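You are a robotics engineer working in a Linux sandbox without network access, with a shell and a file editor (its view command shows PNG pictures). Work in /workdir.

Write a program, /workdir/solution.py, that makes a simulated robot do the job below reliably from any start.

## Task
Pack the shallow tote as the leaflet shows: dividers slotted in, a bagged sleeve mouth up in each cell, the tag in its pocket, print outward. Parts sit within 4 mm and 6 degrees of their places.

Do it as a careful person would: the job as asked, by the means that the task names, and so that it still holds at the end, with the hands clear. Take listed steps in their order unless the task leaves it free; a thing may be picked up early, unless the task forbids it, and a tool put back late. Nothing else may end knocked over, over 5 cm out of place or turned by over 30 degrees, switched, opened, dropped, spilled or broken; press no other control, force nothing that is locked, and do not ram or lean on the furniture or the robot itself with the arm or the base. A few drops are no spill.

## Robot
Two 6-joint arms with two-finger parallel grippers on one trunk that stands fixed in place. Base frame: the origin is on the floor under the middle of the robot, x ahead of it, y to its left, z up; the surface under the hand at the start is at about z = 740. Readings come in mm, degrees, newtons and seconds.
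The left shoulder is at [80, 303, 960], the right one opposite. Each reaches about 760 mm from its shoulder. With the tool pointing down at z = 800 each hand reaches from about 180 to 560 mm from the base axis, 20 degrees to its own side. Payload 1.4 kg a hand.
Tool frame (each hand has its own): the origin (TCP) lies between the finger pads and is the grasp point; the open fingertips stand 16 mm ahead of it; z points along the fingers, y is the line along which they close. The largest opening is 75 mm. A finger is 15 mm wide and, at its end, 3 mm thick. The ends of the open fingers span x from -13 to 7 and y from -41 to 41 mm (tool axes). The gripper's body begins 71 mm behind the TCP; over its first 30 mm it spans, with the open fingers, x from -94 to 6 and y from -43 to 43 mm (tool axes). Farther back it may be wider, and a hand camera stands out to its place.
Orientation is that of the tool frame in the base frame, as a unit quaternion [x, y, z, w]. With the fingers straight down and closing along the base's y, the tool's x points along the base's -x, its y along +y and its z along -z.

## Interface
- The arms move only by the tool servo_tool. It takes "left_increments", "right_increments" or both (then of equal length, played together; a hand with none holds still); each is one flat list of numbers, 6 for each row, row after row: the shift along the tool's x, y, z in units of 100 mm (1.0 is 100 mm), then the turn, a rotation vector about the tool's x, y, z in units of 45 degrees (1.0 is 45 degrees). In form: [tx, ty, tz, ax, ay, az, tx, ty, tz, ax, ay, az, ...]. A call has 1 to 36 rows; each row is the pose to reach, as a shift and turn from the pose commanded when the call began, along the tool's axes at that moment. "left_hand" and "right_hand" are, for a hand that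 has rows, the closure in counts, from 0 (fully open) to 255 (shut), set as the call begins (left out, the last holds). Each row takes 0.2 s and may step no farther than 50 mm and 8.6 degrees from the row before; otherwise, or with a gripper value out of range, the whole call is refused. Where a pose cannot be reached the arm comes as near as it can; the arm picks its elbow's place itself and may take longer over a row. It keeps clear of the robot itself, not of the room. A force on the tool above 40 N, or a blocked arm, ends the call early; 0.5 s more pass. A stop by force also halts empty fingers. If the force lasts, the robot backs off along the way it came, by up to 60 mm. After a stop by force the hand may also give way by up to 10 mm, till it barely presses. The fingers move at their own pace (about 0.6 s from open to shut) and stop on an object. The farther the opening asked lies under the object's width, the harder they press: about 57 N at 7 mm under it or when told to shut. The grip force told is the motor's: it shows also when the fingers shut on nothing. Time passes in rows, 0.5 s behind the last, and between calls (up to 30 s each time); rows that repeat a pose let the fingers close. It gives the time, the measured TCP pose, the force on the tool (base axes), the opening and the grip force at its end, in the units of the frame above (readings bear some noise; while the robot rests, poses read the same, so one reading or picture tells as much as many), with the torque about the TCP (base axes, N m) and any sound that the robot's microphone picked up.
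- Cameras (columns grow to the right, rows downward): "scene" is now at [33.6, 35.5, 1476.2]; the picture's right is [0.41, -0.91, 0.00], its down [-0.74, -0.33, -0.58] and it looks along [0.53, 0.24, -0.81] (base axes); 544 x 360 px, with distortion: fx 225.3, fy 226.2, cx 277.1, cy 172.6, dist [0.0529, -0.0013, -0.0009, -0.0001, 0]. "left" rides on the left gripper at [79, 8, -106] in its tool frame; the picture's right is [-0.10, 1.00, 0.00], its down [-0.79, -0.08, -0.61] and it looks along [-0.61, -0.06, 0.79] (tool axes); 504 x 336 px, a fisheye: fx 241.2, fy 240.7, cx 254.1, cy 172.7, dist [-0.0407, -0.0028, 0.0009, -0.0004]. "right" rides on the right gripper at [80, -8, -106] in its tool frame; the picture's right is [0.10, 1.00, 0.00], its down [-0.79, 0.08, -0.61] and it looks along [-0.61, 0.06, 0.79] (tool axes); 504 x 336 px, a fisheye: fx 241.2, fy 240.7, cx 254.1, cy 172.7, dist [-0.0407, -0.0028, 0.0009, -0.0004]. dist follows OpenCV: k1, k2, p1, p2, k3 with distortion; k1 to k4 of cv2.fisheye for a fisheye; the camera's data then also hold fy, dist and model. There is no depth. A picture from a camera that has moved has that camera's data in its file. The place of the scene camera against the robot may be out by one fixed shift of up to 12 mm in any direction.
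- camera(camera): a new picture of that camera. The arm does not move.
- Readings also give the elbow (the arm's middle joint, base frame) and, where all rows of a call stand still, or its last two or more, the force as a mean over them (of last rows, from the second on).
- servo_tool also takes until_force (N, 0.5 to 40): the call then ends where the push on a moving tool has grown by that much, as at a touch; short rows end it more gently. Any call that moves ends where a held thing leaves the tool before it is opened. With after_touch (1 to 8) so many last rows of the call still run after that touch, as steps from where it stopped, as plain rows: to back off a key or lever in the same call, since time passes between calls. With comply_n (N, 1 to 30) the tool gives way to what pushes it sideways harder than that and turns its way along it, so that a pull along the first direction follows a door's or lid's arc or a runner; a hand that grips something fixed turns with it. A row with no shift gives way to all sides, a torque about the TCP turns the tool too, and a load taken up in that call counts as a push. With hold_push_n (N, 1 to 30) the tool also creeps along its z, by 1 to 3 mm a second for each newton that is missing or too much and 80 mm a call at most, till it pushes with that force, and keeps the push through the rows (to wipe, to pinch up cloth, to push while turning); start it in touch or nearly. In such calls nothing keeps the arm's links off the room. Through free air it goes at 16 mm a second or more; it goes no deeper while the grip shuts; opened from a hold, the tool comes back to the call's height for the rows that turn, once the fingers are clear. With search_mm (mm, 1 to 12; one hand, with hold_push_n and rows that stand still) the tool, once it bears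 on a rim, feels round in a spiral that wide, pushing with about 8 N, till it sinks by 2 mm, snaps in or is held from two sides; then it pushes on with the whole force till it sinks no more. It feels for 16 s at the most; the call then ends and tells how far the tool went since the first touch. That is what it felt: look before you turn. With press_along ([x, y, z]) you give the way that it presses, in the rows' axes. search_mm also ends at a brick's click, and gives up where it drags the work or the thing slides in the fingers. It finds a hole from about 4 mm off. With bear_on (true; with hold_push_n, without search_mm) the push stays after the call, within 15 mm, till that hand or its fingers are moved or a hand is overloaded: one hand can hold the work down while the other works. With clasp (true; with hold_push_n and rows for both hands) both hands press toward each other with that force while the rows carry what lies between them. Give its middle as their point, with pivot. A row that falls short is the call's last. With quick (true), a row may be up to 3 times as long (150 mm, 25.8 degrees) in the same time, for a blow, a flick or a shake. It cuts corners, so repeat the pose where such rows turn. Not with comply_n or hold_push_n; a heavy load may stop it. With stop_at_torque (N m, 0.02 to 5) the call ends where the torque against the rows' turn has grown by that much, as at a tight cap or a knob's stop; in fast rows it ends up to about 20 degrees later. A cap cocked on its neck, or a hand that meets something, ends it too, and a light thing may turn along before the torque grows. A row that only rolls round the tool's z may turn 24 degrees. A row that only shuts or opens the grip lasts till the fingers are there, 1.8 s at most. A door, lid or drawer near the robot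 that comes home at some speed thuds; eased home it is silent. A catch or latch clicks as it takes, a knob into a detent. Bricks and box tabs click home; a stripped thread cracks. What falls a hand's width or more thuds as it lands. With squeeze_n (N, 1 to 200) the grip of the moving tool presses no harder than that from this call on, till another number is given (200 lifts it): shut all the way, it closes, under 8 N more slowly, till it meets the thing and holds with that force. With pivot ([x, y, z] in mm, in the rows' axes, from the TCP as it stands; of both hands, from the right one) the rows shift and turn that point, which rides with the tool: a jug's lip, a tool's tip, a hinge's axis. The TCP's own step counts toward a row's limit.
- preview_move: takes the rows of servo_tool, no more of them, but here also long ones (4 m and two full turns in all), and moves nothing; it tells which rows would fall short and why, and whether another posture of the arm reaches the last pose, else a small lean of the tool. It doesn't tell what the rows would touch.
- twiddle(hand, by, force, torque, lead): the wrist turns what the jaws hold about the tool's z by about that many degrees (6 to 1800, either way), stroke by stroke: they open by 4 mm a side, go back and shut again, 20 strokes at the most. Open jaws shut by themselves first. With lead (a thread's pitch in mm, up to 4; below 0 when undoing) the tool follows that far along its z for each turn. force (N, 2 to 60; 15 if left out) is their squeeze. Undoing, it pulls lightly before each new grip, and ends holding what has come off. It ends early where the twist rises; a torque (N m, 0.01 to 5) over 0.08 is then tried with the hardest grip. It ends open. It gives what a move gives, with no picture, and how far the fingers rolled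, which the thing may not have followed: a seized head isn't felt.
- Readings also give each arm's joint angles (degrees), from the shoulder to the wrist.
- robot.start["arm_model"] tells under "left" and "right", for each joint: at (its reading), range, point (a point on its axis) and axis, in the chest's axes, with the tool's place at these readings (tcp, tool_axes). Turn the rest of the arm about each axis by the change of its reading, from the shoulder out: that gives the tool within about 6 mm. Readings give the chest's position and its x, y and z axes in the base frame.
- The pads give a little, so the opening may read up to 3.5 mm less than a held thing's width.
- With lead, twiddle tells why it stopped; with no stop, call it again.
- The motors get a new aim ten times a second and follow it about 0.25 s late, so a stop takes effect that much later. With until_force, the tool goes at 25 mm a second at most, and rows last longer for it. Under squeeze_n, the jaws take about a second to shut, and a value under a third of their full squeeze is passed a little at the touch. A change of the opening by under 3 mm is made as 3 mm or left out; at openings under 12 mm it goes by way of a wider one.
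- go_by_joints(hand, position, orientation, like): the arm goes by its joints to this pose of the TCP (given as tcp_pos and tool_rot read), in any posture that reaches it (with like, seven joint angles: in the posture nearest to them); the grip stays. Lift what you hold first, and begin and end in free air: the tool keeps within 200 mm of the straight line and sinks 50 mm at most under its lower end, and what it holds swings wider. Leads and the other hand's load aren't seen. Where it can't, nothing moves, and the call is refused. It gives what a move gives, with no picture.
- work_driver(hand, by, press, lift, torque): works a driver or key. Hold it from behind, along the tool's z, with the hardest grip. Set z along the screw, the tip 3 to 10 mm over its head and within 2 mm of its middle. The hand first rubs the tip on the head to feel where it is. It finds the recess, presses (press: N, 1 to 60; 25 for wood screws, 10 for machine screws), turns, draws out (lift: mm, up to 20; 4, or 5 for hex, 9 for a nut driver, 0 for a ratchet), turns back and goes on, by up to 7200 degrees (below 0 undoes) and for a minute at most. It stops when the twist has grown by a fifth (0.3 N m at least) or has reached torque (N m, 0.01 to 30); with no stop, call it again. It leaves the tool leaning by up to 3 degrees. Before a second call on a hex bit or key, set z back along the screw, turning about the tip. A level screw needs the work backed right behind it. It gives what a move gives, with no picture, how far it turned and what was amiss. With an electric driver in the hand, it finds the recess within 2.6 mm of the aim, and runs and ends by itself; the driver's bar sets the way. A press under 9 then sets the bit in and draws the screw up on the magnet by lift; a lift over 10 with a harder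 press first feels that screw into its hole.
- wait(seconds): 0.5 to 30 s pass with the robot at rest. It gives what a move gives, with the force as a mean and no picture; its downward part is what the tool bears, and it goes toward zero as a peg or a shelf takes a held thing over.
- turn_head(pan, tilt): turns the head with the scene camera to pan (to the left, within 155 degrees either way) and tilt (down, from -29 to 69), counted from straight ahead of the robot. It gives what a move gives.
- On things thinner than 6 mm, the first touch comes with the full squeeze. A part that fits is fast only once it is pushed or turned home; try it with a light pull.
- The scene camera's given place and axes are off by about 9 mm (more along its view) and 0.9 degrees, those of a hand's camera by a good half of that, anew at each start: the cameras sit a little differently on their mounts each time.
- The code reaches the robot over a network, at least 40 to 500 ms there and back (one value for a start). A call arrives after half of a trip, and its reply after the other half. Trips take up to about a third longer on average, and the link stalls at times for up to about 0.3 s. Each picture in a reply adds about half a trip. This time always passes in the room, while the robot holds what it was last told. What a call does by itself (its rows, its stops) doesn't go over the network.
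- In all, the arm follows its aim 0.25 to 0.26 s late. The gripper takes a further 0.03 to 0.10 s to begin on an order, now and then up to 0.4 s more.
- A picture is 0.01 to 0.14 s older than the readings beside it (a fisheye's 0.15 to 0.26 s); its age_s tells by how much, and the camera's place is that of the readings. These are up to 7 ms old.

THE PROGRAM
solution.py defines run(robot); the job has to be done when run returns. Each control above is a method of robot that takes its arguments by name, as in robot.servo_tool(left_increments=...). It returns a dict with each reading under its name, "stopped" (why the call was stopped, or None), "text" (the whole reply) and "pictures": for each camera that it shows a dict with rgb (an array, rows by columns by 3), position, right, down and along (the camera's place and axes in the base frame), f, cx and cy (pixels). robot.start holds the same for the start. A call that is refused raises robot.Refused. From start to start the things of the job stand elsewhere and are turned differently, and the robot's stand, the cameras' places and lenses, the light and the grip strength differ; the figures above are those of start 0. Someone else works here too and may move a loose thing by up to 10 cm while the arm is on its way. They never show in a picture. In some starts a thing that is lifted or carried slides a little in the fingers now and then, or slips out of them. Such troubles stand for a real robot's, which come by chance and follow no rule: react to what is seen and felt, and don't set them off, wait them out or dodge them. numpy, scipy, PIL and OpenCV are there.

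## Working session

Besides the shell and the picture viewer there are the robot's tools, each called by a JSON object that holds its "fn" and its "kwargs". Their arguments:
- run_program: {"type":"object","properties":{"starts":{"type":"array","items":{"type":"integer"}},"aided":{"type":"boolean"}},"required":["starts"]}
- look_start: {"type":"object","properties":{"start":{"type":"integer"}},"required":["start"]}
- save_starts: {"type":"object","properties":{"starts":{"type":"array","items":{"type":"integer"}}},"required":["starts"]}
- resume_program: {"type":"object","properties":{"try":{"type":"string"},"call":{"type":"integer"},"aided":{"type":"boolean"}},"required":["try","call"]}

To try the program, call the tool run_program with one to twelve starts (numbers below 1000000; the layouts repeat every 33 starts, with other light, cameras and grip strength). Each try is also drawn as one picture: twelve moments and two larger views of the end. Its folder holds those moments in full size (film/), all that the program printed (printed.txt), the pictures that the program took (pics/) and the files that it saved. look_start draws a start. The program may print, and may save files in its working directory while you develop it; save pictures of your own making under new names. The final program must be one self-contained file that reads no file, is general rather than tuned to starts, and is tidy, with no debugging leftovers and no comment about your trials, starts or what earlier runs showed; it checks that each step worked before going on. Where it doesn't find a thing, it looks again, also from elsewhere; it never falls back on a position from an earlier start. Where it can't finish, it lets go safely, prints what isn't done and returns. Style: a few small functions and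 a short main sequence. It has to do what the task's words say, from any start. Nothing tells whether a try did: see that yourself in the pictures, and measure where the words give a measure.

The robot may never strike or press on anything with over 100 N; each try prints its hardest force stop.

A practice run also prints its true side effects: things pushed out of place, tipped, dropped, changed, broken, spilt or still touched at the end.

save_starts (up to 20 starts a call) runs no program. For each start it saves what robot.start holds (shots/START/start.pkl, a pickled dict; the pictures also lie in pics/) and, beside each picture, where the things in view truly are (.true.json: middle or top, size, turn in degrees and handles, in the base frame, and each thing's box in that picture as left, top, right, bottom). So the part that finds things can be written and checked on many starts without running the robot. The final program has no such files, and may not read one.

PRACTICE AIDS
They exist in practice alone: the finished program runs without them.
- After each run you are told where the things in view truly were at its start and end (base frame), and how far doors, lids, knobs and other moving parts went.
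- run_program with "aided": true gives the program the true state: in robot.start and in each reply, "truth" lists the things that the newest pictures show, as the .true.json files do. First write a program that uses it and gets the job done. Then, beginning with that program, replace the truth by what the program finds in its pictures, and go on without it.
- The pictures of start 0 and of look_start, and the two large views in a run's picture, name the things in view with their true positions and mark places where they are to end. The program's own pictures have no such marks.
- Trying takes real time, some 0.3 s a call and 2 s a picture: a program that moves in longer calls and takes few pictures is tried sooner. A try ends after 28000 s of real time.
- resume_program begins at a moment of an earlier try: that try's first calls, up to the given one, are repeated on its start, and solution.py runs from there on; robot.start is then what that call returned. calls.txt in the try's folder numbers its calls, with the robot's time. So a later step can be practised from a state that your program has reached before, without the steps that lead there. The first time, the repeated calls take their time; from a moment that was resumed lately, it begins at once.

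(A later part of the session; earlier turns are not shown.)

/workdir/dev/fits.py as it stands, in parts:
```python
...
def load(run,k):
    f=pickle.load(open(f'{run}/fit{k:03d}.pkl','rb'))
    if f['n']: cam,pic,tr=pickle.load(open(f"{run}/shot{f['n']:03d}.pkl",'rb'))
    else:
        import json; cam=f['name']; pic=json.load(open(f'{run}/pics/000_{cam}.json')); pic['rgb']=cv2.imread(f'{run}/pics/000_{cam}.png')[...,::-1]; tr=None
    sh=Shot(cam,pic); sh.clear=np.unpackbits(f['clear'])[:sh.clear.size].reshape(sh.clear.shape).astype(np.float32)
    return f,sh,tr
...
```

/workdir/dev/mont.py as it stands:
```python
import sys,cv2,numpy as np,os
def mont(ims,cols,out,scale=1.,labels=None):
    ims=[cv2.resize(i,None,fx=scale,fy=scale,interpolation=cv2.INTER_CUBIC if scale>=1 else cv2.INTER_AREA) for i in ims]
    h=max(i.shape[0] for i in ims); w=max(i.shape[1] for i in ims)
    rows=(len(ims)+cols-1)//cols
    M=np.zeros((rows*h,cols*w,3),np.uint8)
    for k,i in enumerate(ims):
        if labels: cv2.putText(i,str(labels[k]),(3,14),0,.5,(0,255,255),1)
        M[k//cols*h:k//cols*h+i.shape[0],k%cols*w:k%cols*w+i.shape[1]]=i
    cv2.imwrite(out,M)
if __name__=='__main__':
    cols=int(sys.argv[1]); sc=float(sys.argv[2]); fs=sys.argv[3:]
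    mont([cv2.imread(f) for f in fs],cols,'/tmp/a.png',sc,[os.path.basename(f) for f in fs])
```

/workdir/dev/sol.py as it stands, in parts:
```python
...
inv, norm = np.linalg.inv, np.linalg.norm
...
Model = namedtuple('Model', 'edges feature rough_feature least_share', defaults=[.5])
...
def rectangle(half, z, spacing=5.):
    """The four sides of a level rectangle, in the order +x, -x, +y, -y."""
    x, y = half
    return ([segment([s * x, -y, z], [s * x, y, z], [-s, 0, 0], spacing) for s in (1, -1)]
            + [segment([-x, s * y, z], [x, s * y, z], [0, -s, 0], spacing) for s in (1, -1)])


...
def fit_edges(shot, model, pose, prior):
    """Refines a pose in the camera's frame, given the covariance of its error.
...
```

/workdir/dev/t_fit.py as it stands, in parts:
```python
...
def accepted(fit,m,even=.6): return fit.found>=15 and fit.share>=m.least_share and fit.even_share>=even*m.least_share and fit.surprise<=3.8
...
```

```bash
cd /workdir; awk '/take_flat step 12/{f=1} f' runs/019_start46/log.txt | head -75 | cut -c1-175
```

```text
[406 t642] == take_flat step 12
[407 t644] grip right 24.0 24.1
[408 t650] mv r 24 [359 -345 864] miss [0 0.5 -0.6] [0 0.1 0.2] room 29 w 24.1 
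[409 t650] f384 r stand ok 177 0.84/0.82 [-0.1 -4.7 -2.7 -0.4 0.5 -0.2] m3.4 [472.6 -311.3 360]
[410 t651] mv r 3 [360 -346 847] miss [-0.5 -1 0.1] [-0.1 -0.1 0.2] room 69 w 24.1 
[411 t653] mv r 4 [360 -346 819] miss [-0.4 -0.7 1.2] [-0.1 0 0.1] room 69 w 24.1 
[412 t654] grip right 0.0 1.7
[413 t656] mv r 6 [360 -347 859] miss [-0.3 -0.5 -1.5] [0.2 0.1 0] room 69 w 1.7 c
[413 t656] == insert_flat step 12
[414 t660] mv r 15 [310 -4 897] miss [-0.3 1 -2.4] [0 0.2 -0.1] room 49 w 1.7 
[415 t660] f385 r tote ok 87 1.00/1.00 [0.1 0.2 0.4 0 0 -0.1] m0.5 [409.2 22.2 -75.7]
[415 t660] f386 r tote ok 79 1.00/1.00 [-0.1 0.1 0 0 0 0] m0.5 [409.3 22.3 -75.8]
[416 t667] mv l 25 [268 190 1058] miss [0.4 2.3 -1.8] [-0.1 -0.2 -0.3] room 18 w 58.0 
[419 t667] f387 r tote ok 87 1.00/1.00 [0 -0.1 0 0 0 0] m0.2 [409.3 22.3 -75.8]
[419 t667] f388 r tote ok 79 1.00/1.00 [0 0.1 0.1 0 0 0] m0.4 [409.3 22.3 -75.8]
[419 t667] f389 s tote ok 60 0.95/0.91 [-0.3 0.1 0 0 0 0] m0.5 [409.3 22.6 -75.8]
[419 t667] f390 l tote ok 118 0.94/0.91 [0.9 0.9 1.1 0.1 -0.1 -0.1] m0.6 [409.3 22.6 -75.8]
[419 t667] f391 l tote ok 93 0.73/0.54 [-0.1 0.1 -0.3 0 0 0] m0.8 [409.4 22.6 -75.8]
[419 t667] f392 l part FAIL 0 0.00/0.00 [0 -0.1 0.2 0 0 0] m0.2 seat [-0.4 -1.1 73.1 -0.2 0 0.2] err [2 0 1] tilt 1/0
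[419 t667] f393 l part FAIL 4 0.24/0.24 [0 -0.2 3.4 0 0.5 0.1] m0.6 seat [-0.4 -1.1 73.1 -0.2 0 0.2] err [2 0 1] tilt 1/0
[419 t667] f394 l part FAIL 0 0.00/0.00 [0 -0.1 0.2 0 0 0] m0.2 seat [-0.4 -1.1 73.1 -0.2 0 0.2] err [2 0 1] tilt 1/0
[419 t667] f395 s part FAIL 0 0.00/0.00 [0 0 0 0 0 0] m0.0 seat [-0.4 -1.1 73.1 -0.2 0 0.2] err [2 0 1] tilt 1/0
[419 t667] f396 s part FAIL 0 0.00/0.00 [0 0 0 0 0 0] m0.0 seat [-0.4 -1.1 73.1 -0.2 0 0.2] err [2 0 1] tilt 1/0
[419 t667] f397 r part FAIL 5 0.20/0.20 [0 0.2 -0.5 0 0.1 0.1] m0.6 seat [-0.4 -1.1 73.1 -0.2 0 0.2] err [2 0 1] tilt 1/0
[419 t667] f398 r part FAIL 5 0.20/0.20 [0 0.2 -0.5 0 0.1 0.1] m0.6 seat [-0.4 -1.1 73.1 -0.2 0 0.2] err [2 0 1] tilt 1/0
[419 t667] == slide_into_pocket step 12
[420 t669] mv r 3 [305 -5 876] miss [0 0.3 0.4] [0 0 -0.3] room 58 w 1.7 
[421 t669] f399 r tote ok 83 1.00/1.00 [-1.4 -0.7 0.5 0 0.1 0.1] m1.2 [409.2 22.6 -75.9]
[421 t669] f400 r tote ok 75 1.00/1.00 [0 0 0.1 0 0 0] m0.4 [409.2 22.6 -75.8]
[422 t672] mv r 10 [312 -3 855] miss [-1.1 0.3 0.5] [0.1 0.1 0.4] room 60 w 1.7 c
[423 t675] mv r 8 [310 -3 817] miss [0.1 0.6 4.7] [0.3 0.1 0.3] room 60 w 1.7 c
[426 t675] f401 r tote ok 68 1.00/1.00 [-0.1 0.6 0.5 0.1 0.1 0] m0.4 [409.3 22.6 -75.9]
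[426 t675] f402 r tote ok 58 1.00/1.00 [0 0.1 0 0 0 0] m0.6 [409.3 22.6 -75.9]
[426 t675] f403 s tote ok 47 0.87/0.87 [-0.2 0 0 0 0 0] m0.4 [409.3 22.8 -75.9]
[426 t675] f404 l tote ok 94 0.92/0.68 [0.1 0 0.2 0 0 0] m0.3 [409.2 22.8 -75.8]
[426 t675] f405 l tote ok 71 0.72/0.62 [0.1 0 -0.2 0 0 0] m0.5 [409.3 22.8 -75.9]
[426 t675] f406 l part FAIL 3 0.13/0.13 [0 0.1 -0.3 0 0 0] m0.2 seat [-0.7 -0.8 0.6 0.1 0 -0.3] err [1 0 1] tilt 1/0
[426 t675] f407 l part FAIL 3 0.13/0.13 [0 0.2 -1.6 0 -0.4 -0.1] m0.3 seat [-0.7 -0.8 0.6 0.1 0 -0.3] err [1 0 1] tilt 1/0
[426 t675] f408 l part FAIL 3 0.13/0.13 [0 0.1 -0.3 0 0 0] m0.2 seat [-0.7 -0.8 0.6 0.1 0 -0.3] err [1 0 1] tilt 1/0
[426 t675] f409 s part FAIL 0 0.00/0.00 [0 0 0 0 0 0] m0.0 seat [-0.7 -0.8 0.6 0.1 0 -0.3] err [1 0 1] tilt 1/0
[426 t675] f410 s part FAIL 0 0.00/0.00 [0 0 0 0 0 0] m0.0 seat [-0.7 -0.8 0.6 0.1 0 -0.3] err [1 0 1] tilt 1/0
[426 t675] f411 r part FAIL 8 0.32/0.32 [0 0 0.2 0 0 0] m0.2 seat [-0.7 -0.8 0.6 0.1 0 -0.3] err [1 0 1] tilt 1/0
[426 t675] f412 r part FAIL 8 0.32/0.32 [0 0 0.2 0 0 0] m0.2 seat [-0.7 -0.8 0.6 0.1 0 -0.3] err [1 0 1] tilt 1/0
[427 t677] grip right 13.0 12.6
[428 t679] mv r 7 [309 -4 873] miss [0.3 -0.3 -2.6] [0.1 0.1 -0.1] room 60 w 12.6 c
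[428 t679] == check_seated step 12
[430 t679] f413 r tote ok 78 1.00/1.00 [0.3 -0.5 0.1 0 -0.1 0] m0.5 [409.2 22.8 -75.9]
[430 t679] f414 r tote ok 65 1.00/1.00 [0.1 0 0.1 0 0 0] m0.4 [409.2 22.8 -75.9]
[430 t679] f415 l tote ok 105 0.97/0.96 [0.1 0 0.2 0 0 0] m0.3 [409.2 22.8 -75.9]
[430 t679] f416 l tote ok 85 0.76/0.62 [-0.1 0.1 -0.2 0 0 0] m0.6 [409.2 22.8 -75.9]
[430 t679] f417 l part FAIL 27 0.44/0.44 [0.1 0.5 -0.1 0.1 0 0.1] m0.6 seat [0 0 0 0 0 0] err [2 0 0] tilt 0/0
[430 t679] f418 l part FAIL 27 0.44/0.44 [0.9 0.7 0 0 0 0.1] m0.2 seat [0 0 0 0 0 0] err [2 0 0] tilt 0/0
[430 t679] f419 l part FAIL 27 0.44/0.44 [0.1 0.5 -0.1 0.1 0 0.1] m0.6 seat [0 0 0 0 0 0] err [2 0 0] tilt 0/0
[430 t679] f420 r part FAIL 28 0.42/0.42 [0.3 0 0 0.4 0 -0.1] m0.5 seat [0 0 0 0 0 0] err [2 0 0] tilt 0/0
[430 t679] f421 r part FAIL 28 0.42/0.42 [0.3 0 0 0.4 0 -0.1] m0.5 seat [0 0 0 0 0 0] err [2 0 0] tilt 0/0
[430 t679] !! check_seated the tag is not seen in its seat
[430 t679] !! insert_flat the tag is not seen in its seat
[430 t679] == recover step 12
[430 t679] == survey step 12
[431 t686] mv r 28 [135 -580 990] miss [-1.1 1 -2.3] [-0.1 -0.2 0] room 48 w 12.6 
[432 t693] mv l 25 [135 580 990] miss [2.1 0.3 -0.6] [0.4 0.1 0.5] room 18 w 58.0 
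[434 t694] f422 s tote ok 175 0.98/0.97 [-1.3 4.6 -0.2 0 0 0.1] m0.4 [409.5 22.7 284.1]
[434 t694] f423 s stand ok 205 0.99/0.98 [-1.2 0.6 0.5 -0.1 -0.1 -0.2] m0.6 [471 -311 359.7]
[434 t694] == find_stray step 12
[435 t700] mv r 26 [329 -18 885] miss [1.6 -1.6 1.1] [0 -0.2 0] room 48 w 12.6 
[436 t700] f424 r tote ok 82 1.00/1.00 [0.4 0.9 1 0.2 0 0] m0.5 [409.5 22.5 284.1]
[436 t700] f425 r tote ok 74 0.99/0.98 [0.2 -0.3 0.3 0 0 0] m0.6 [409.4 22.5 284.1]
[436 t700] f426 r part ok 48 0.71/0.71 [-0.9 0 0.1 -1.1 0.1 -0.1] m0.6 seat [-0.9 0 0.1 -1.1 0.1 -0.1] err [1 0 0] tilt 0/1
[436 t700] == survey step 12
[437 t707] mv r 26 [135 -580 990] miss [-2.2 -0.3 -0.7] [0.4 -0.4 0.3] room 46 w 12.6 
[439 t708] f427 s tote ok 174 0.98/0.96 [-1.4 4.5 -0.1 0 0 0.1] m0.4 [409.5 22.6 284.1]
[439 t708] f428 s stand ok 204 0.98/0.98 [-0.2 0.2 0.3 -0.1 0 0] m0.5 [470.8 -310.8 359.8]
[439 t708] == check_sleeves step 12
[440 t714] mv l 23 [410 125 889] miss [1.2 1.3 1.4] [0.2 -0.1 -0.1] room 33 w 58.0 
[441 t714] f429 l tote ok 117 1.00/1.00 [-0.5 -1.2 -1.2 -0.3 0.1 0.3] m0.9 [409.3 22.5 284.2]
```

```bash
cd /workdir; python dev/fits.py 019_start46 3 5:240 392 397 406 411 417 420 426
```

```text
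(no output)
```

View /tmp/a.png

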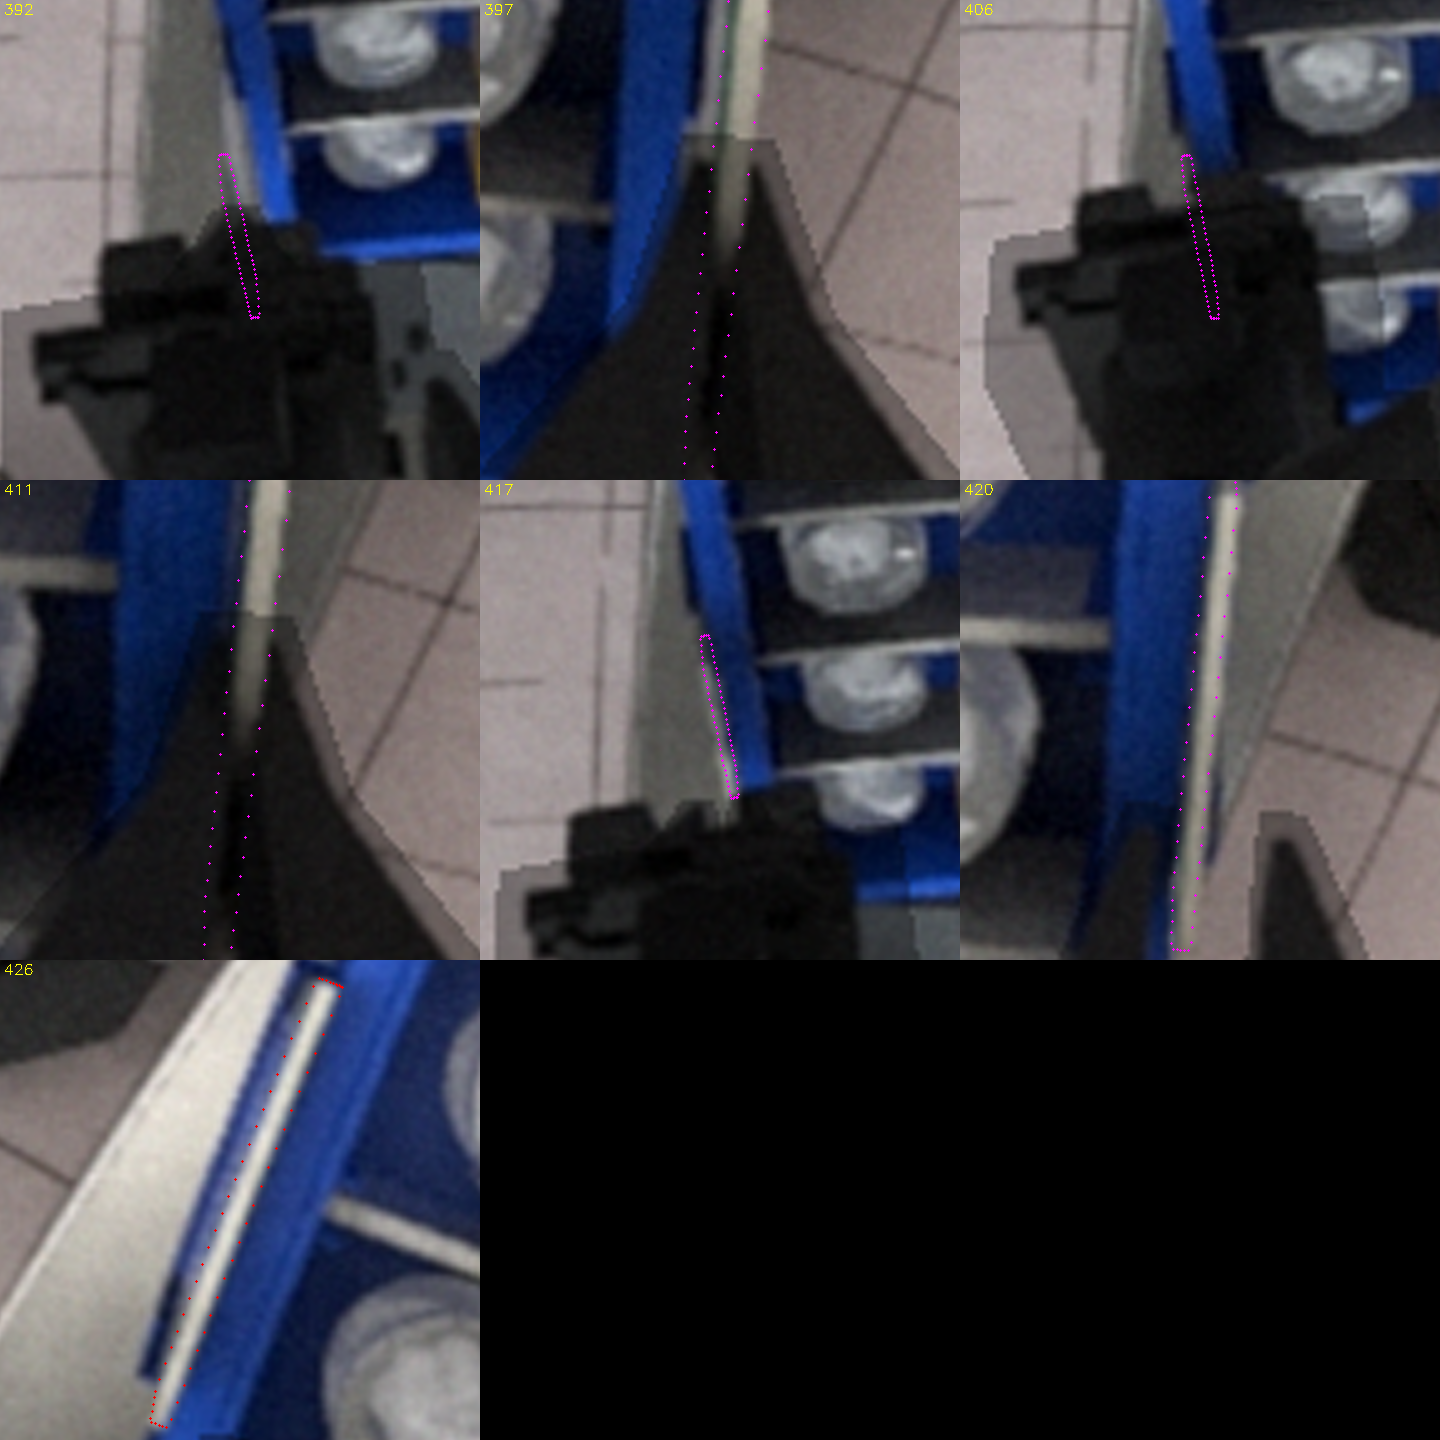

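```bash
cd /workdir; cat > dev/t_tag.py <<'E'
import sys,pickle,glob,time; sys.path.insert(0,'/workdir/dev')
import sol; from sol import *
import fits
from t_fit import accepted
np.set_printoptions(precision=1,suppress=True,linewidth=200)
def top_edges(eye): return np.vstack(rectangle((37.,1.5),0.,2.))
ms=[Model(top_edges,f,f) for f in (whiteness,brightness)]
n=np.zeros(4,int)
for run in sorted(glob.glob('/workdir/runs/01[89]*')):
    seen=set()
    for p in sorted(glob.glob(run+'/fit*.pkl')):
        f=pickle.load(open(p,'rb'))
        if f['feature']!='greenness' or f['n'] in seen: continue
        seen.add(f['n']); k=int(p[-7:-4]); f,sh,_=fits.load(run,k)
        if sh.camera=='scene': continue
        out=[]; n[0]+=1; n[1]+=f['ok']
        for i,m in enumerate(ms):
            fit=fit_edges(sh,m,f['pose'],f['prior']); ok=accepted(fit,m); n[2+i]+=ok
            out.append('%s %d %.2f %s'%('ok  ' if ok else 'FAIL',fit.found,fit.share,fit.offset[:3]))
        if len(sys.argv)>1: print(run[-7:],k,'held' if f['held'] else 'free',inv(f['pose'])[:3,3].round(),'G','ok  ' if f['ok'] else 'FAIL',f['fit'][3],f['fit'][0][:3],'|',' | '.join(out))
print(n)
E
python dev/t_tag.py v | cut -c1-170 | head -90
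```

```text
start14 408 held [  1. 282. 167.] G ok   40 [-2.5 -0.  -0.3] | FAIL 15 0.38 [-0.1 -0.   1.2] | FAIL 15 0.38 [-0.1 -0.   1.2]
start14 410 held [-121.   -6.   64.] G ok   15 [ 0.  -0.2 -0.1] | FAIL 7 0.41 [ 0.  -0.1 -0.2] | FAIL 6 0.35 [-0.   0.1  0.1]
start14 418 held [  1. 283. 247.] G ok   32 [-0.5  0.2 -3. ] | FAIL 17 0.40 [-0.1 -0.1  1.6] | FAIL 17 0.40 [-0.1 -0.1  1.7]
start14 421 held [-120.   -6.   66.] G FAIL 12 [-0.   0.1  0.2] | FAIL 13 0.62 [0.  0.1 0.2] | FAIL 12 0.57 [0.  0.1 0.2]
start14 427 free [  1. 281. 246.] G ok   36 [ 0.2  0.4 -1.3] | FAIL 39 0.46 [-0.3  0.   0.1] | ok   45 0.54 [-0.  -0.4  1.9]
start14 428 free [-121.   -7.  110.] G ok   43 [-0.1 -0.3 -0.1] | ok   74 0.88 [-0.  -0.6 -0.6] | ok   74 0.88 [ 0.  -0.6 -0.6]
_start2 432 held [-265.  -89.  176.] G ok   16 [ 3.2 -0.3  0.5] | FAIL 5 0.38 [0.2 0.2 1.9] | FAIL 4 0.33 [0.2 0.2 1.6]
_start2 435 held [116.   6.  66.] G FAIL 7 [-0.3 -0.2  0.6] | FAIL 8 0.40 [-0.2 -0.2  0.4] | FAIL 8 0.40 [-0.2 -0.2  0.3]
_start2 448 held [-266.  -99.  250.] G FAIL 14 [ 0.  -0.   0.1] | FAIL 5 0.33 [-0.7  0.1  0.2] | FAIL 5 0.33 [-0.5  0.1  0.1]
_start2 453 held [116.   6.  66.] G FAIL 12 [ 0.2  0.3 -0.6] | ok   15 0.83 [-1.3  0.2  0.8] | ok   15 0.83 [-1.3  0.1  0.9]
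_start2 459 free [-265.  -96.  249.] G ok   36 [-0.9  0.4 -1. ] | FAIL 32 0.40 [-0.3  0.2 -0.1] | FAIL 37 0.47 [-0.4  1.2  1. ]
_start2 460 free [118.   6. 119.] G ok   35 [ 0.5  0.6 -1.1] | ok   77 0.92 [-0.2  0.2  0.4] | ok   77 0.92 [-0.5  0.2  0.5]
_start6 381 held [  8. 275. 160.] G ok   44 [ 0.9  0.  -0.6] | FAIL 21 0.45 [-0.1 -0.   1. ] | FAIL 21 0.45 [-0.1 -0.   1.1]
_start6 384 held [-97.   0.  94.] G FAIL 13 [0. 0. 0.] | ok   16 0.76 [ 0.  -0.1 -0.1] | ok   16 0.76 [ 0.  -0.1 -0.1]
_start6 393 held [  8. 274. 242.] G ok   24 [ 0.2  0.2 -2.2] | FAIL 15 0.35 [-0.2 -0.1  1.5] | FAIL 15 0.34 [-0.5 -0.1  1.5]
_start6 396 held [-97.   0.  95.] G ok   17 [-0.  -0.1 -0.1] | ok   18 0.78 [ 0.  -0.2 -0.1] | ok   18 0.78 [ 0.  -0.2 -0.1]
_start6 401 free [  9. 275. 239.] G FAIL 32 [ 0.4  0.5 -1.4] | FAIL 39 0.46 [-0.6  0.2 -0.6] | FAIL 40 0.48 [-0.2 -0.2  1.1]
_start6 403 free [-97.  -2. 141.] G ok   44 [-0.2 -4.9 -3.7] | ok   74 0.88 [-0.2 -4.9 -3.9] | ok   74 0.88 [-0.2 -4.9 -3.9]
_start9 373 held [ 85.   9. 110.] G FAIL 8 [-0.  -0.2  0.8] | ok   19 0.83 [-0.7 -0.  -0.1] | ok   18 0.78 [-0.7 -0.  -0.1]
_start9 382 held [ 85.   9. 110.] G FAIL 10 [-0.4 -0.1  0.4] | ok   20 0.87 [-0.7 -0.  -0.3] | ok   20 0.87 [-0.7 -0.  -0.3]
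_start9 389 free [ 87.  10. 158.] G ok   37 [-0.4  0.8  0. ] | ok   75 0.89 [-0.3  0.6  0.2] | ok   77 0.92 [-0.4  0.6  0.1]
start43 412 held [-108.   94.  118.] G ok   25 [ 2.4  0.3 -3.2] | FAIL 0 0.00 [0. 0. 0.] | FAIL 0 0.00 [0. 0. 0.]
start43 415 held [-124.   -9.   61.] G FAIL 10 [-0.4  0.1  0.2] | FAIL 8 0.53 [-0.   0.1  0.1] | FAIL 8 0.53 [-0.  0.  0.]
start43 424 held [-106.   97.  198.] G FAIL 0 [0. 0. 0.] | FAIL 0 0.00 [0. 0. 0.] | FAIL 0 0.00 [0. 0. 0.]
start43 429 held [-124.   -9.   61.] G FAIL 12 [-0.2  0.2  0.8] | FAIL 10 0.67 [-0.  0. -0.] | FAIL 11 0.73 [0.1 0.  0.1]
start43 435 free [-106.   98.  196.] G ok   44 [-0.2  1.3 -2.2] | ok   51 0.80 [0.2 0.1 0.2] | ok   57 0.89 [0.2 0.1 0.2]
start43 436 free [-124.   -9.  113.] G ok   40 [ 0.3 -0.4 -0.4] | ok   74 0.88 [ 0.6 -0.8 -1.2] | ok   73 0.87 [ 0.7 -0.8 -1.3]
start46 392 held [-323.   26.  214.] G FAIL 0 [-0.  -0.1  0.2] | FAIL 0 0.00 [0. 0. 0.] | FAIL 0 0.00 [0. 0. 0.]
start46 397 held [ 80.   8. 102.] G FAIL 5 [-0.   0.2 -0.5] | ok   21 0.91 [-0.2 -0.  -0.5] | ok   21 0.91 [-0.2 -0.  -0.5]
start46 406 held [-322.   24.  287.] G FAIL 3 [-0.   0.1 -0.3] | FAIL 2 0.13 [ 0.  -0.1  0.3] | FAIL 3 0.20 [ 0.  -0.1  0.3]
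start46 411 held [ 80.   8. 102.] G FAIL 8 [ 0.  -0.   0.2] | ok   18 0.78 [-0.2  0.1 -0.7] | ok   18 0.78 [-0.2  0.1 -0.6]
start46 417 free [-323.   24.  287.] G FAIL 27 [ 0.1  0.5 -0.1] | FAIL 36 0.47 [ 0.   0.9 -0.3] | FAIL 35 0.47 [ 0.   0.4 -0.1]
start46 420 free [ 80.   7. 152.] G FAIL 28 [0.3 0.  0. ] | ok   68 0.81 [ 0.6 -0.4 -0.1] | ok   73 0.87 [ 0.5 -0.5 -0.7]
start46 426 free [-38. -10. 176.] G ok   48 [-0.9  0.   0.1] | ok   79 0.94 [-0.7 -0.5  0.6] | ok   81 0.96 [-0.6 -0.5  0.5]
start46 454 held [-322.   23.  213.] G FAIL 0 [0. 0. 0.] | FAIL 0 0.00 [0. 0. 0.] | FAIL 0 0.00 [0. 0. 0.]
start46 459 held [ 80.   8. 101.] G FAIL 6 [-0.   0.2 -0.4] | ok   22 0.88 [ 0.4 -0.  -0.8] | ok   23 0.92 [ 0.3 -0.  -0.8]
start46 470 held [-321.   21.  290.] G FAIL 2 [ 0. -0.  0.] | FAIL 2 0.15 [ 0.  -0.   0.1] | FAIL 2 0.15 [ 0.  -0.   0.1]
start46 475 held [ 80.   8. 101.] G FAIL 8 [ 0.6  0.  -0.3] | ok   22 0.88 [ 0.3  0.  -0.9] | ok   23 0.92 [ 0.2  0.  -1. ]
start46 481 free [-321.   24.  289.] G FAIL 28 [ 0.1  0.6 -0. ] | FAIL 35 0.45 [ 0.   0.9 -0.3] | FAIL 34 0.44 [ 0.   0.6 -0.1]
start46 484 free [ 81.   7. 151.] G FAIL 33 [-0.4  0.5 -0.1] | ok   70 0.83 [ 1.7 -0.3 -0.4] | ok   73 0.87 [ 0.6 -0.3 -0.6]
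start46 490 free [-40. -11. 177.] G ok   51 [0.4 0.2 0.1] | ok   79 0.94 [ 0.7 -0.3  0.7] | ok   80 0.95 [ 0.7 -0.3  0.5]
start46 518 held [-321.   24.  209.] G FAIL 0 [0. 0. 0.] | FAIL 0 0.00 [0. 0. 0.] | FAIL 0 0.00 [0. 0. 0.]
start46 523 held [ 80.   8. 100.] G FAIL 5 [ 1.   0.  -0.4] | ok   19 0.76 [ 0.3 -0.  -0.8] | ok   21 0.84 [ 0.4 -0.  -0.8]
start46 532 held [-320.   24.  287.] G FAIL 2 [-0.   0.  -0.1] | FAIL 0 0.00 [ 0. -0.  0.] | FAIL 0 0.00 [ 0. -0.  0.]
start46 537 held [ 80.   8. 100.] G FAIL 6 [-0.   0.1 -0.2] | ok   22 0.88 [ 0.3  0.1 -1. ] | ok   23 0.92 [ 0.3  0.  -1. ]
start46 543 free [-320.   24.  287.] G FAIL 27 [ 0.1  0.5 -0.1] | FAIL 34 0.46 [ 0.   0.6 -0.2] | FAIL 33 0.45 [0.  0.2 0. ]
start46 546 free [ 79.   7. 151.] G FAIL 23 [ 0.   0.3 -0.1] | ok   67 0.80 [ 0.6 -0.3 -0.1] | ok   74 0.88 [ 0.5 -0.4 -0.3]
start46 552 free [-40. -12. 178.] G ok   48 [-0.8  0.1  0.1] | ok   79 0.94 [-0.8 -0.4  0.8] | ok   83 0.99 [-0.7 -0.5  0.7]
start46 580 held [-322.   24.  212.] G FAIL 3 [-0.1 -0.2  0.4] | FAIL 0 0.00 [0. 0. 0.] | FAIL 0 0.00 [0. 0. 0.]
start46 585 held [ 78.   8. 102.] G FAIL 5 [-0.   0.1 -0.3] | ok   22 0.88 [-0.8  0.  -0.4] | ok   23 0.92 [-0.8  0.  -0.4]
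start46 594 held [-320.   22.  286.] G FAIL 3 [-0.   0.1 -0.2] | FAIL 2 0.18 [ 0. -0.  0.] | FAIL 2 0.18 [ 0.  -0.   0.1]
start46 599 held [ 78.   8. 102.] G FAIL 7 [ 0.5 -0.  -0.1] | ok   22 0.88 [-0.9  0.1 -0.6] | ok   23 0.92 [-1.   0.1 -0.6]
start46 605 free [-320.   24.  285.] G FAIL 28 [ 0.1  0.5 -0.1] | FAIL 35 0.47 [ 0.   0.8 -0.2] | FAIL 35 0.47 [ 0.   0.6 -0.1]
start46 608 free [ 79.   7. 152.] G ok   36 [ 0.3  0.4 -0.1] | ok   71 0.85 [ 0.2 -0.2  0.1] | ok   74 0.88 [ 0.2 -0.2  0.2]
start52 328 held [-17. 279. 164.] G ok   40 [-2.1 -0.   0.6] | FAIL 19 0.38 [-0.1 -0.   1.9] | FAIL 12 0.24 [-0.1 -0.   1.7]
start52 331 held [-98.  -9.  75.] G ok   18 [ 0.2 -0.1 -0.1] | FAIL 12 0.63 [ 0.  -0.  -0.1] | FAIL 14 0.70 [ 0.   0.1 -0. ]
start52 341 held [-14. 276. 249.] G ok   33 [ 0.3  0.2 -2.4] | FAIL 15 0.37 [-0.1 -0.1  1.1] | FAIL 15 0.37 [-0.1 -0.1  1.2]
start52 344 held [-98.  -9.  77.] G FAIL 9 [0.2 0.  0.1] | FAIL 12 0.57 [-0.   0.2  0.4] | FAIL 12 0.57 [-0.   0.2  0.4]
start52 350 free [-15. 277. 248.] G ok   36 [ 0.   0.5 -1.5] | FAIL 36 0.43 [ 0.   0.2 -0.8] | FAIL 37 0.44 [ 0.   0.2 -0.6]
start52 351 free [-101.   -8.  122.] G ok   48 [0.2 0.4 0.3] | ok   74 0.88 [0.  0.2 0. ] | ok   72 0.86 [0.1 0.2 0. ]
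start53 300 held [-250. -104.  265.] G FAIL 14 [ 2.5 -0.2  0.8] | FAIL 10 0.67 [-0.2  0.1  0.4] | FAIL 11 0.73 [-0.3  0.1  0.3]
start53 304 held [-79.  -7. 113.] G FAIL 10 [0.2 0.1 0.2] | ok   23 0.92 [0.8 0.1 0.3] | ok   22 0.88 [0.9 0.1 0.3]
start53 315 held [-249. -107.  337.] G FAIL 0 [0. 0. 0.] | FAIL 0 0.00 [0. 0. 0.] | FAIL 0 0.00 [0. 0. 0.]
start53 320 held [-79.  -7. 113.] G FAIL 6 [-0.4  0.1 -0. ] | ok   22 0.88 [0.8 0.1 0.3] | ok   22 0.88 [1.  0.1 0.2]
start53 326 free [-251. -107.  335.] G ok   42 [0.1 0.5 0.9] | ok   40 0.68 [-0.2  1.2  1.3] | ok   46 0.78 [0.  1.1 1.4]
start53 327 free [-79.  -8. 164.] G ok   34 [ 1.3  1.3 -1.5] | ok   62 0.75 [0.4 0.3 0.1] | ok   70 0.84 [0.5 0.2 0.2]
start57 347 held [196. 250. 210.] G ok   27 [-2.4 -0.   0.9] | FAIL 0 0.00 [-0.1 -0.   1.3] | FAIL 0 0.00 [-0.  -0.   0.9]
start57 350 held [-118.   -9.   61.] G FAIL 13 [-0.1  0.   0. ] | FAIL 8 0.57 [0.  0.1 0. ] | FAIL 7 0.50 [0. 0. 0.]
start57 361 held [198. 253. 286.] G ok   23 [ 0.9  0.2 -2.1] | FAIL 5 0.31 [-0.  -0.   0.4] | FAIL 5 0.31 [-0.  -0.   0.5]
start57 364 held [-118.   -9.   63.] G FAIL 12 [-0.1  0.   0.1] | FAIL 8 0.50 [0.1 0.1 0.2] | FAIL 8 0.50 [0.1 0.1 0.2]
start57 370 free [197. 252. 284.] G FAIL 24 [-0.   1.  -3.3] | FAIL 31 0.37 [-0.1  2.3 -7.8] | FAIL 33 0.39 [-0.2  2.2 -7.2]
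start57 373 free [-117.  -11.  110.] G FAIL 27 [-0.3 -1.  -0.4] | ok   74 0.88 [-0.6 -1.2 -2.7] | ok   72 0.86 [-0.6 -1.2 -2.8]
start57 379 free [ 40.  21. 188.] G ok   48 [-0.8  2.1 -0.1] | ok   73 0.87 [12.1  0.3 -0.6] | ok   73 0.87 [ 8.8  0.3 -0.3]
start57 407 held [171. 321. 246.] G FAIL 22 [ 0.2  0.1 -8.9] | FAIL 4 0.12 [ 0.1  0.  -2.4] | FAIL 7 0.23 [ 0.1  0.  -2.4]
start57 410 held [-129.   -9.   70.] G ok   16 [-0.   0.1  0.1] | FAIL 11 0.52 [0.  0.1 0. ] | FAIL 9 0.43 [-0.  0. -0.]
start57 418 held [171. 324. 327.] G ok   32 [ 0.5  0.1 -0.7] | FAIL 14 0.34 [-0.1 -0.   0.3] | FAIL 15 0.37 [-0.1 -0.1  0.6]
start57 420 held [-129.  -10.   70.] G ok   18 [-0.1 -0.1 -0.1] | ok   16 0.76 [ 0.   0.  -0.1] | ok   16 0.76 [ 0.   0.  -0.1]
start57 425 free [171. 324. 323.] G FAIL 24 [-0.   0.9 -3.3] | FAIL 0 0.00 [0. 0. 0.] | FAIL 34 0.40 [-0.1  2.2 -8.4]
start57 428 free [-128.  -11.  117.] G FAIL 30 [-0.4 -0.6 -0.1] | ok   71 0.85 [-0.1 -0.7 -1.2] | ok   76 0.90 [-1.3 -0.4 -4. ]
start57 434 free [ 39.   4. 186.] G ok   50 [ 1.6 -9.8 -0.3] | ok   73 0.87 [  9.8 -11.2  -0.4] | ok   75 0.89 [  6.5 -11.2  -0.2]
start57 462 held [173. 321. 243.] G ok   27 [ 3.4  0.1 -9.1] | FAIL 0 0.00 [ 0.   0.  -0.5] | FAIL 5 0.17 [ 0.1  0.  -2.8]
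start57 464 held [-124.   -9.   71.] G ok   15 [ 0.  -0.1  0. ] | ok   18 0.72 [-0.  -0.  -0.2] | FAIL 14 0.58 [-0.   0.  -0.1]
start57 472 held [171. 325. 328.] G ok   31 [ 0.9  0.1 -0.7] | FAIL 14 0.33 [ 0.1  0.1 -0.6] | FAIL 10 0.23 [ 0.1  0.1 -0.8]
start57 474 held [-125.   -9.   71.] G FAIL 12 [-0.1 -0.   0.1] | ok   21 0.84 [-0.1 -0.  -0.3] | ok   20 0.80 [-0.1 -0.  -0.3]
start57 480 free [172. 324. 322.] G FAIL 24 [ 0.2  0.8 -3.1] | FAIL 34 0.40 [-0.1  2.1 -7.9] | FAIL 35 0.42 [-0.1  1.9 -7.3]
start57 483 free [-124.   -9.  117.] G FAIL 26 [-0.4 -0.9 -0.6] | ok   65 0.77 [-0.1 -1.9 -1.2] | ok   65 0.77 [-0.1 -1.9 -1.3]
start57 489 free [ 39.  17. 186.] G ok   50 [-2.9  1.4  0.1] | ok   74 0.88 [ 6.3 -0.7 -0.6] | ok   73 0.87 [ 2.9 -0.7 -0.4]
start57 517 held [171. 320. 247.] G ok   26 [ 3.5  0.1 -9.1] | FAIL 9 0.39 [ 0.   0.  -0.5] | FAIL 9 0.39 [ 0.   0.  -0.4]
start57 519 held [-123.   -9.   69.] G FAIL 14 [ 0.  -0.1 -0. ] | FAIL 14 0.67 [-0.  -0.  -0.1] | FAIL 11 0.52 [-0.  -0.  -0.2]
start57 528 held [171. 324. 326.] G ok   29 [ 1.5  0.1 -1.6] | FAIL 11 0.33 [-0.  -0.   0.2] | FAIL 11 0.34 [-0.1 -0.   0.5]
```

```bash
cd /workdir; tail -14 runs/019_start38/log.txt | cut -c1-170; for r in 38 57 64; do echo == $r; grep -B9 -m1 "take_sleeve a sleeve is not" runs/019_start$r/log.txt | cut -c1-170; done
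```

```text
[280 t446] mv r 4 [332 -101 792] miss [-0.8 -0.6 0.3] [0 -0.2 0] room 66 w 31.9 
[281 t447] grip right 0.0 11.4
[282 t449] mv r 5 [332 -25 792] miss [1.3 -4.4 0.2] [-0.1 0.4 1.9] room 66 w 11.4 c
[283 t450] grip right 32.0 32.3
[284 t452] mv r 7 [331 -24 842] miss [-0.8 0.4 -0.8] [-0.2 0 0.1] room 66 w 32.3 c
[285 t452] f263 r tote ok 78 1.00/1.00 [1.6 0.4 0.3 0 0 0.2] m0.4 [441.4 61.2 -1.5]
[285 t452] f264 r tote ok 70 0.92/0.80 [0.1 -1 0.5 0.1 0.2 0.1] m1.9 [442.2 60.2 -1.4]
[285 t452] == take_sleeve step 11
[286 t453] grip left 70.0 69.9
[287 t461] mv l 31 [629 165 832] miss [-1.2 -1 -3.7] [0.2 0.4 0.1] room 6 w 69.9 
[288 t461] f265 l tote ok 36 1.00/1.00 [-0.9 0.3 -0.5 0.1 0.1 -0.1] m0.6 [442.1 60.2 -1.4]
[288 t461] f266 l tote ok 20 1.00/1.00 [1 0.6 -0.6 0 0 0] m1.3 [442.8 60.1 -1.5]
[288 t461] f267 l part ok 61 0.52/0.43 [-8 3.3 -0.1 0 0 0] m1.1 at [625.5 166.9 769.9] err [-3 13 0] tilt 0/0
[289 t463] mv l 5 [620 164 794] miss [1 -0.7 2.2] [0 -0.1 -0.4] room 18 w 69.9 
== 38
[88 t137] f100 s tote ok 137 0.99/0.99 [0.5 3.2 0.1 0 0 0] m0.3 [509.5 -37.8 7.4]
[88 t137] f101 s stand ok 282 0.93/0.89 [-0.8 0.4 0.6 -0.1 0 0.1] m0.6 [526.4 -303.3 9.5]
[88 t137] == plan_drag step 3
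[88 t137] == take_sleeve step 3
[89 t140] grip left 70.0 69.9
[90 t144] mv l 20 [350 166 832] miss [0.3 -1.8 -0.4] [0.2 -0.2 0] room 49 w 69.9 
[91 t144] f102 l part FAIL 19 0.11/0.06 [7 7 0.4 0 -0.1 0] m1.2 at [350 166 770] err [-83 31 0] tilt 0/0
[91 t144] f103 l part FAIL 97 0.56/0.52 [52.6 9.9 -1.3 0.4 0.5 -0.1] m4.2 at [350 166 770] err [-83 31 0] tilt 0/0
[91 t144] f104 l part FAIL 19 0.11/0.06 [7 7 0.4 0 -0.1 0] m1.2 at [350 166 770] err [-83 31 0] tilt 0/0
[91 t144] !! take_sleeve a sleeve is not where it was
== 57
[117 t228] grip right 70.0 69.6
[118 t231] mv r 12 [586 -94 832] miss [-1.2 0.7 -0.5] [0 0.2 0] room 9 w 69.6 
[119 t231] f155 r tote ok 49 1.00/1.00 [1.2 -0.3 -1.2 0 0 0] m1.3 [425.3 -20.4 451]
[119 t231] f156 r tote FAIL 19 0.45/0.39 [-0.1 -0.1 -0.1 0 0 0] m0.4 [425.3 -20.4 451]
[119 t231] f157 r part ok 116 0.67/0.60 [8.9 -3 -0.9 0.2 0 0] m1.3 at [595.2 -94.5 769.2] err [11 5 -1] tilt 0/0
[120 t235] mv r 6 [595 -94 793] miss [-1.4 0.4 -0.7] [0.1 0.6 -0.1] room 19 w 69.6 
[121 t235] f158 r part FAIL 10 0.06/0.01 [1.8 -0.4 2.4 0 -0.4 -0.1] m1.6 at [595.2 -94.5 769.2] err [22 -77 -1] tilt 0/0
[121 t235] f159 r part FAIL 11 0.07/0.04 [10.5 1.7 0.9 0 -0.2 0] m1.1 at [595.2 -94.5 769.2] err [22 -77 -1] tilt 0/0
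[121 t235] f160 r part FAIL 10 0.06/0.01 [1.8 -0.4 2.4 0 -0.4 -0.1] m1.6 at [595.2 -94.5 769.2] err [22 -77 -1] tilt 0/0
[121 t235] !! take_sleeve a sleeve is not where it was
== 64
[233 t406] grip left 70.0 70.0
[234 t412] mv l 27 [370 434 832] miss [4.1 -1.1 -3.6] [0.8 -0.3 0.1] room 73 w 70.0 
[235 t412] f222 l tote ok 76 0.99/0.97 [-0.4 -2.6 -3.8 -0.6 0.1 -0.1] m2.8 [391.2 171.2 -124.4]
[235 t412] f223 l tote ok 48 0.96/0.92 [0 0 -0.5 0 0 0] m1.2 [391.1 171.1 -124.4]
[235 t412] f224 l part ok 125 0.75/0.74 [-9.9 0.1 1 0 -0.1 0] m1.4 at [361.5 429.1 770.9] err [-23 9 1] tilt 0/0
[236 t415] mv l 5 [362 429 795] miss [1.9 0.4 -2] [0.4 -0.2 0.3] room 102 w 70.0 
[237 t415] f225 l part FAIL 0 0.00/0.00 [0 0 0 0 0 0] m0.0 at [361.5 429.1 770.9] err [-48 -59 1] tilt 0/0
[237 t415] f226 l part FAIL 9 0.05/0.04 [-4.5 9.8 0.1 0.1 -0.1 0] m1.1 at [361.5 429.1 770.9] err [-48 -59 1] tilt 0/0
[237 t415] f227 l part FAIL 0 0.00/0.00 [0 0 0 0 0 0] m0.0 at [361.5 429.1 770.9] err [-48 -59 1] tilt 0/0
[237 t415] !! take_sleeve a sleeve is not where it was
```

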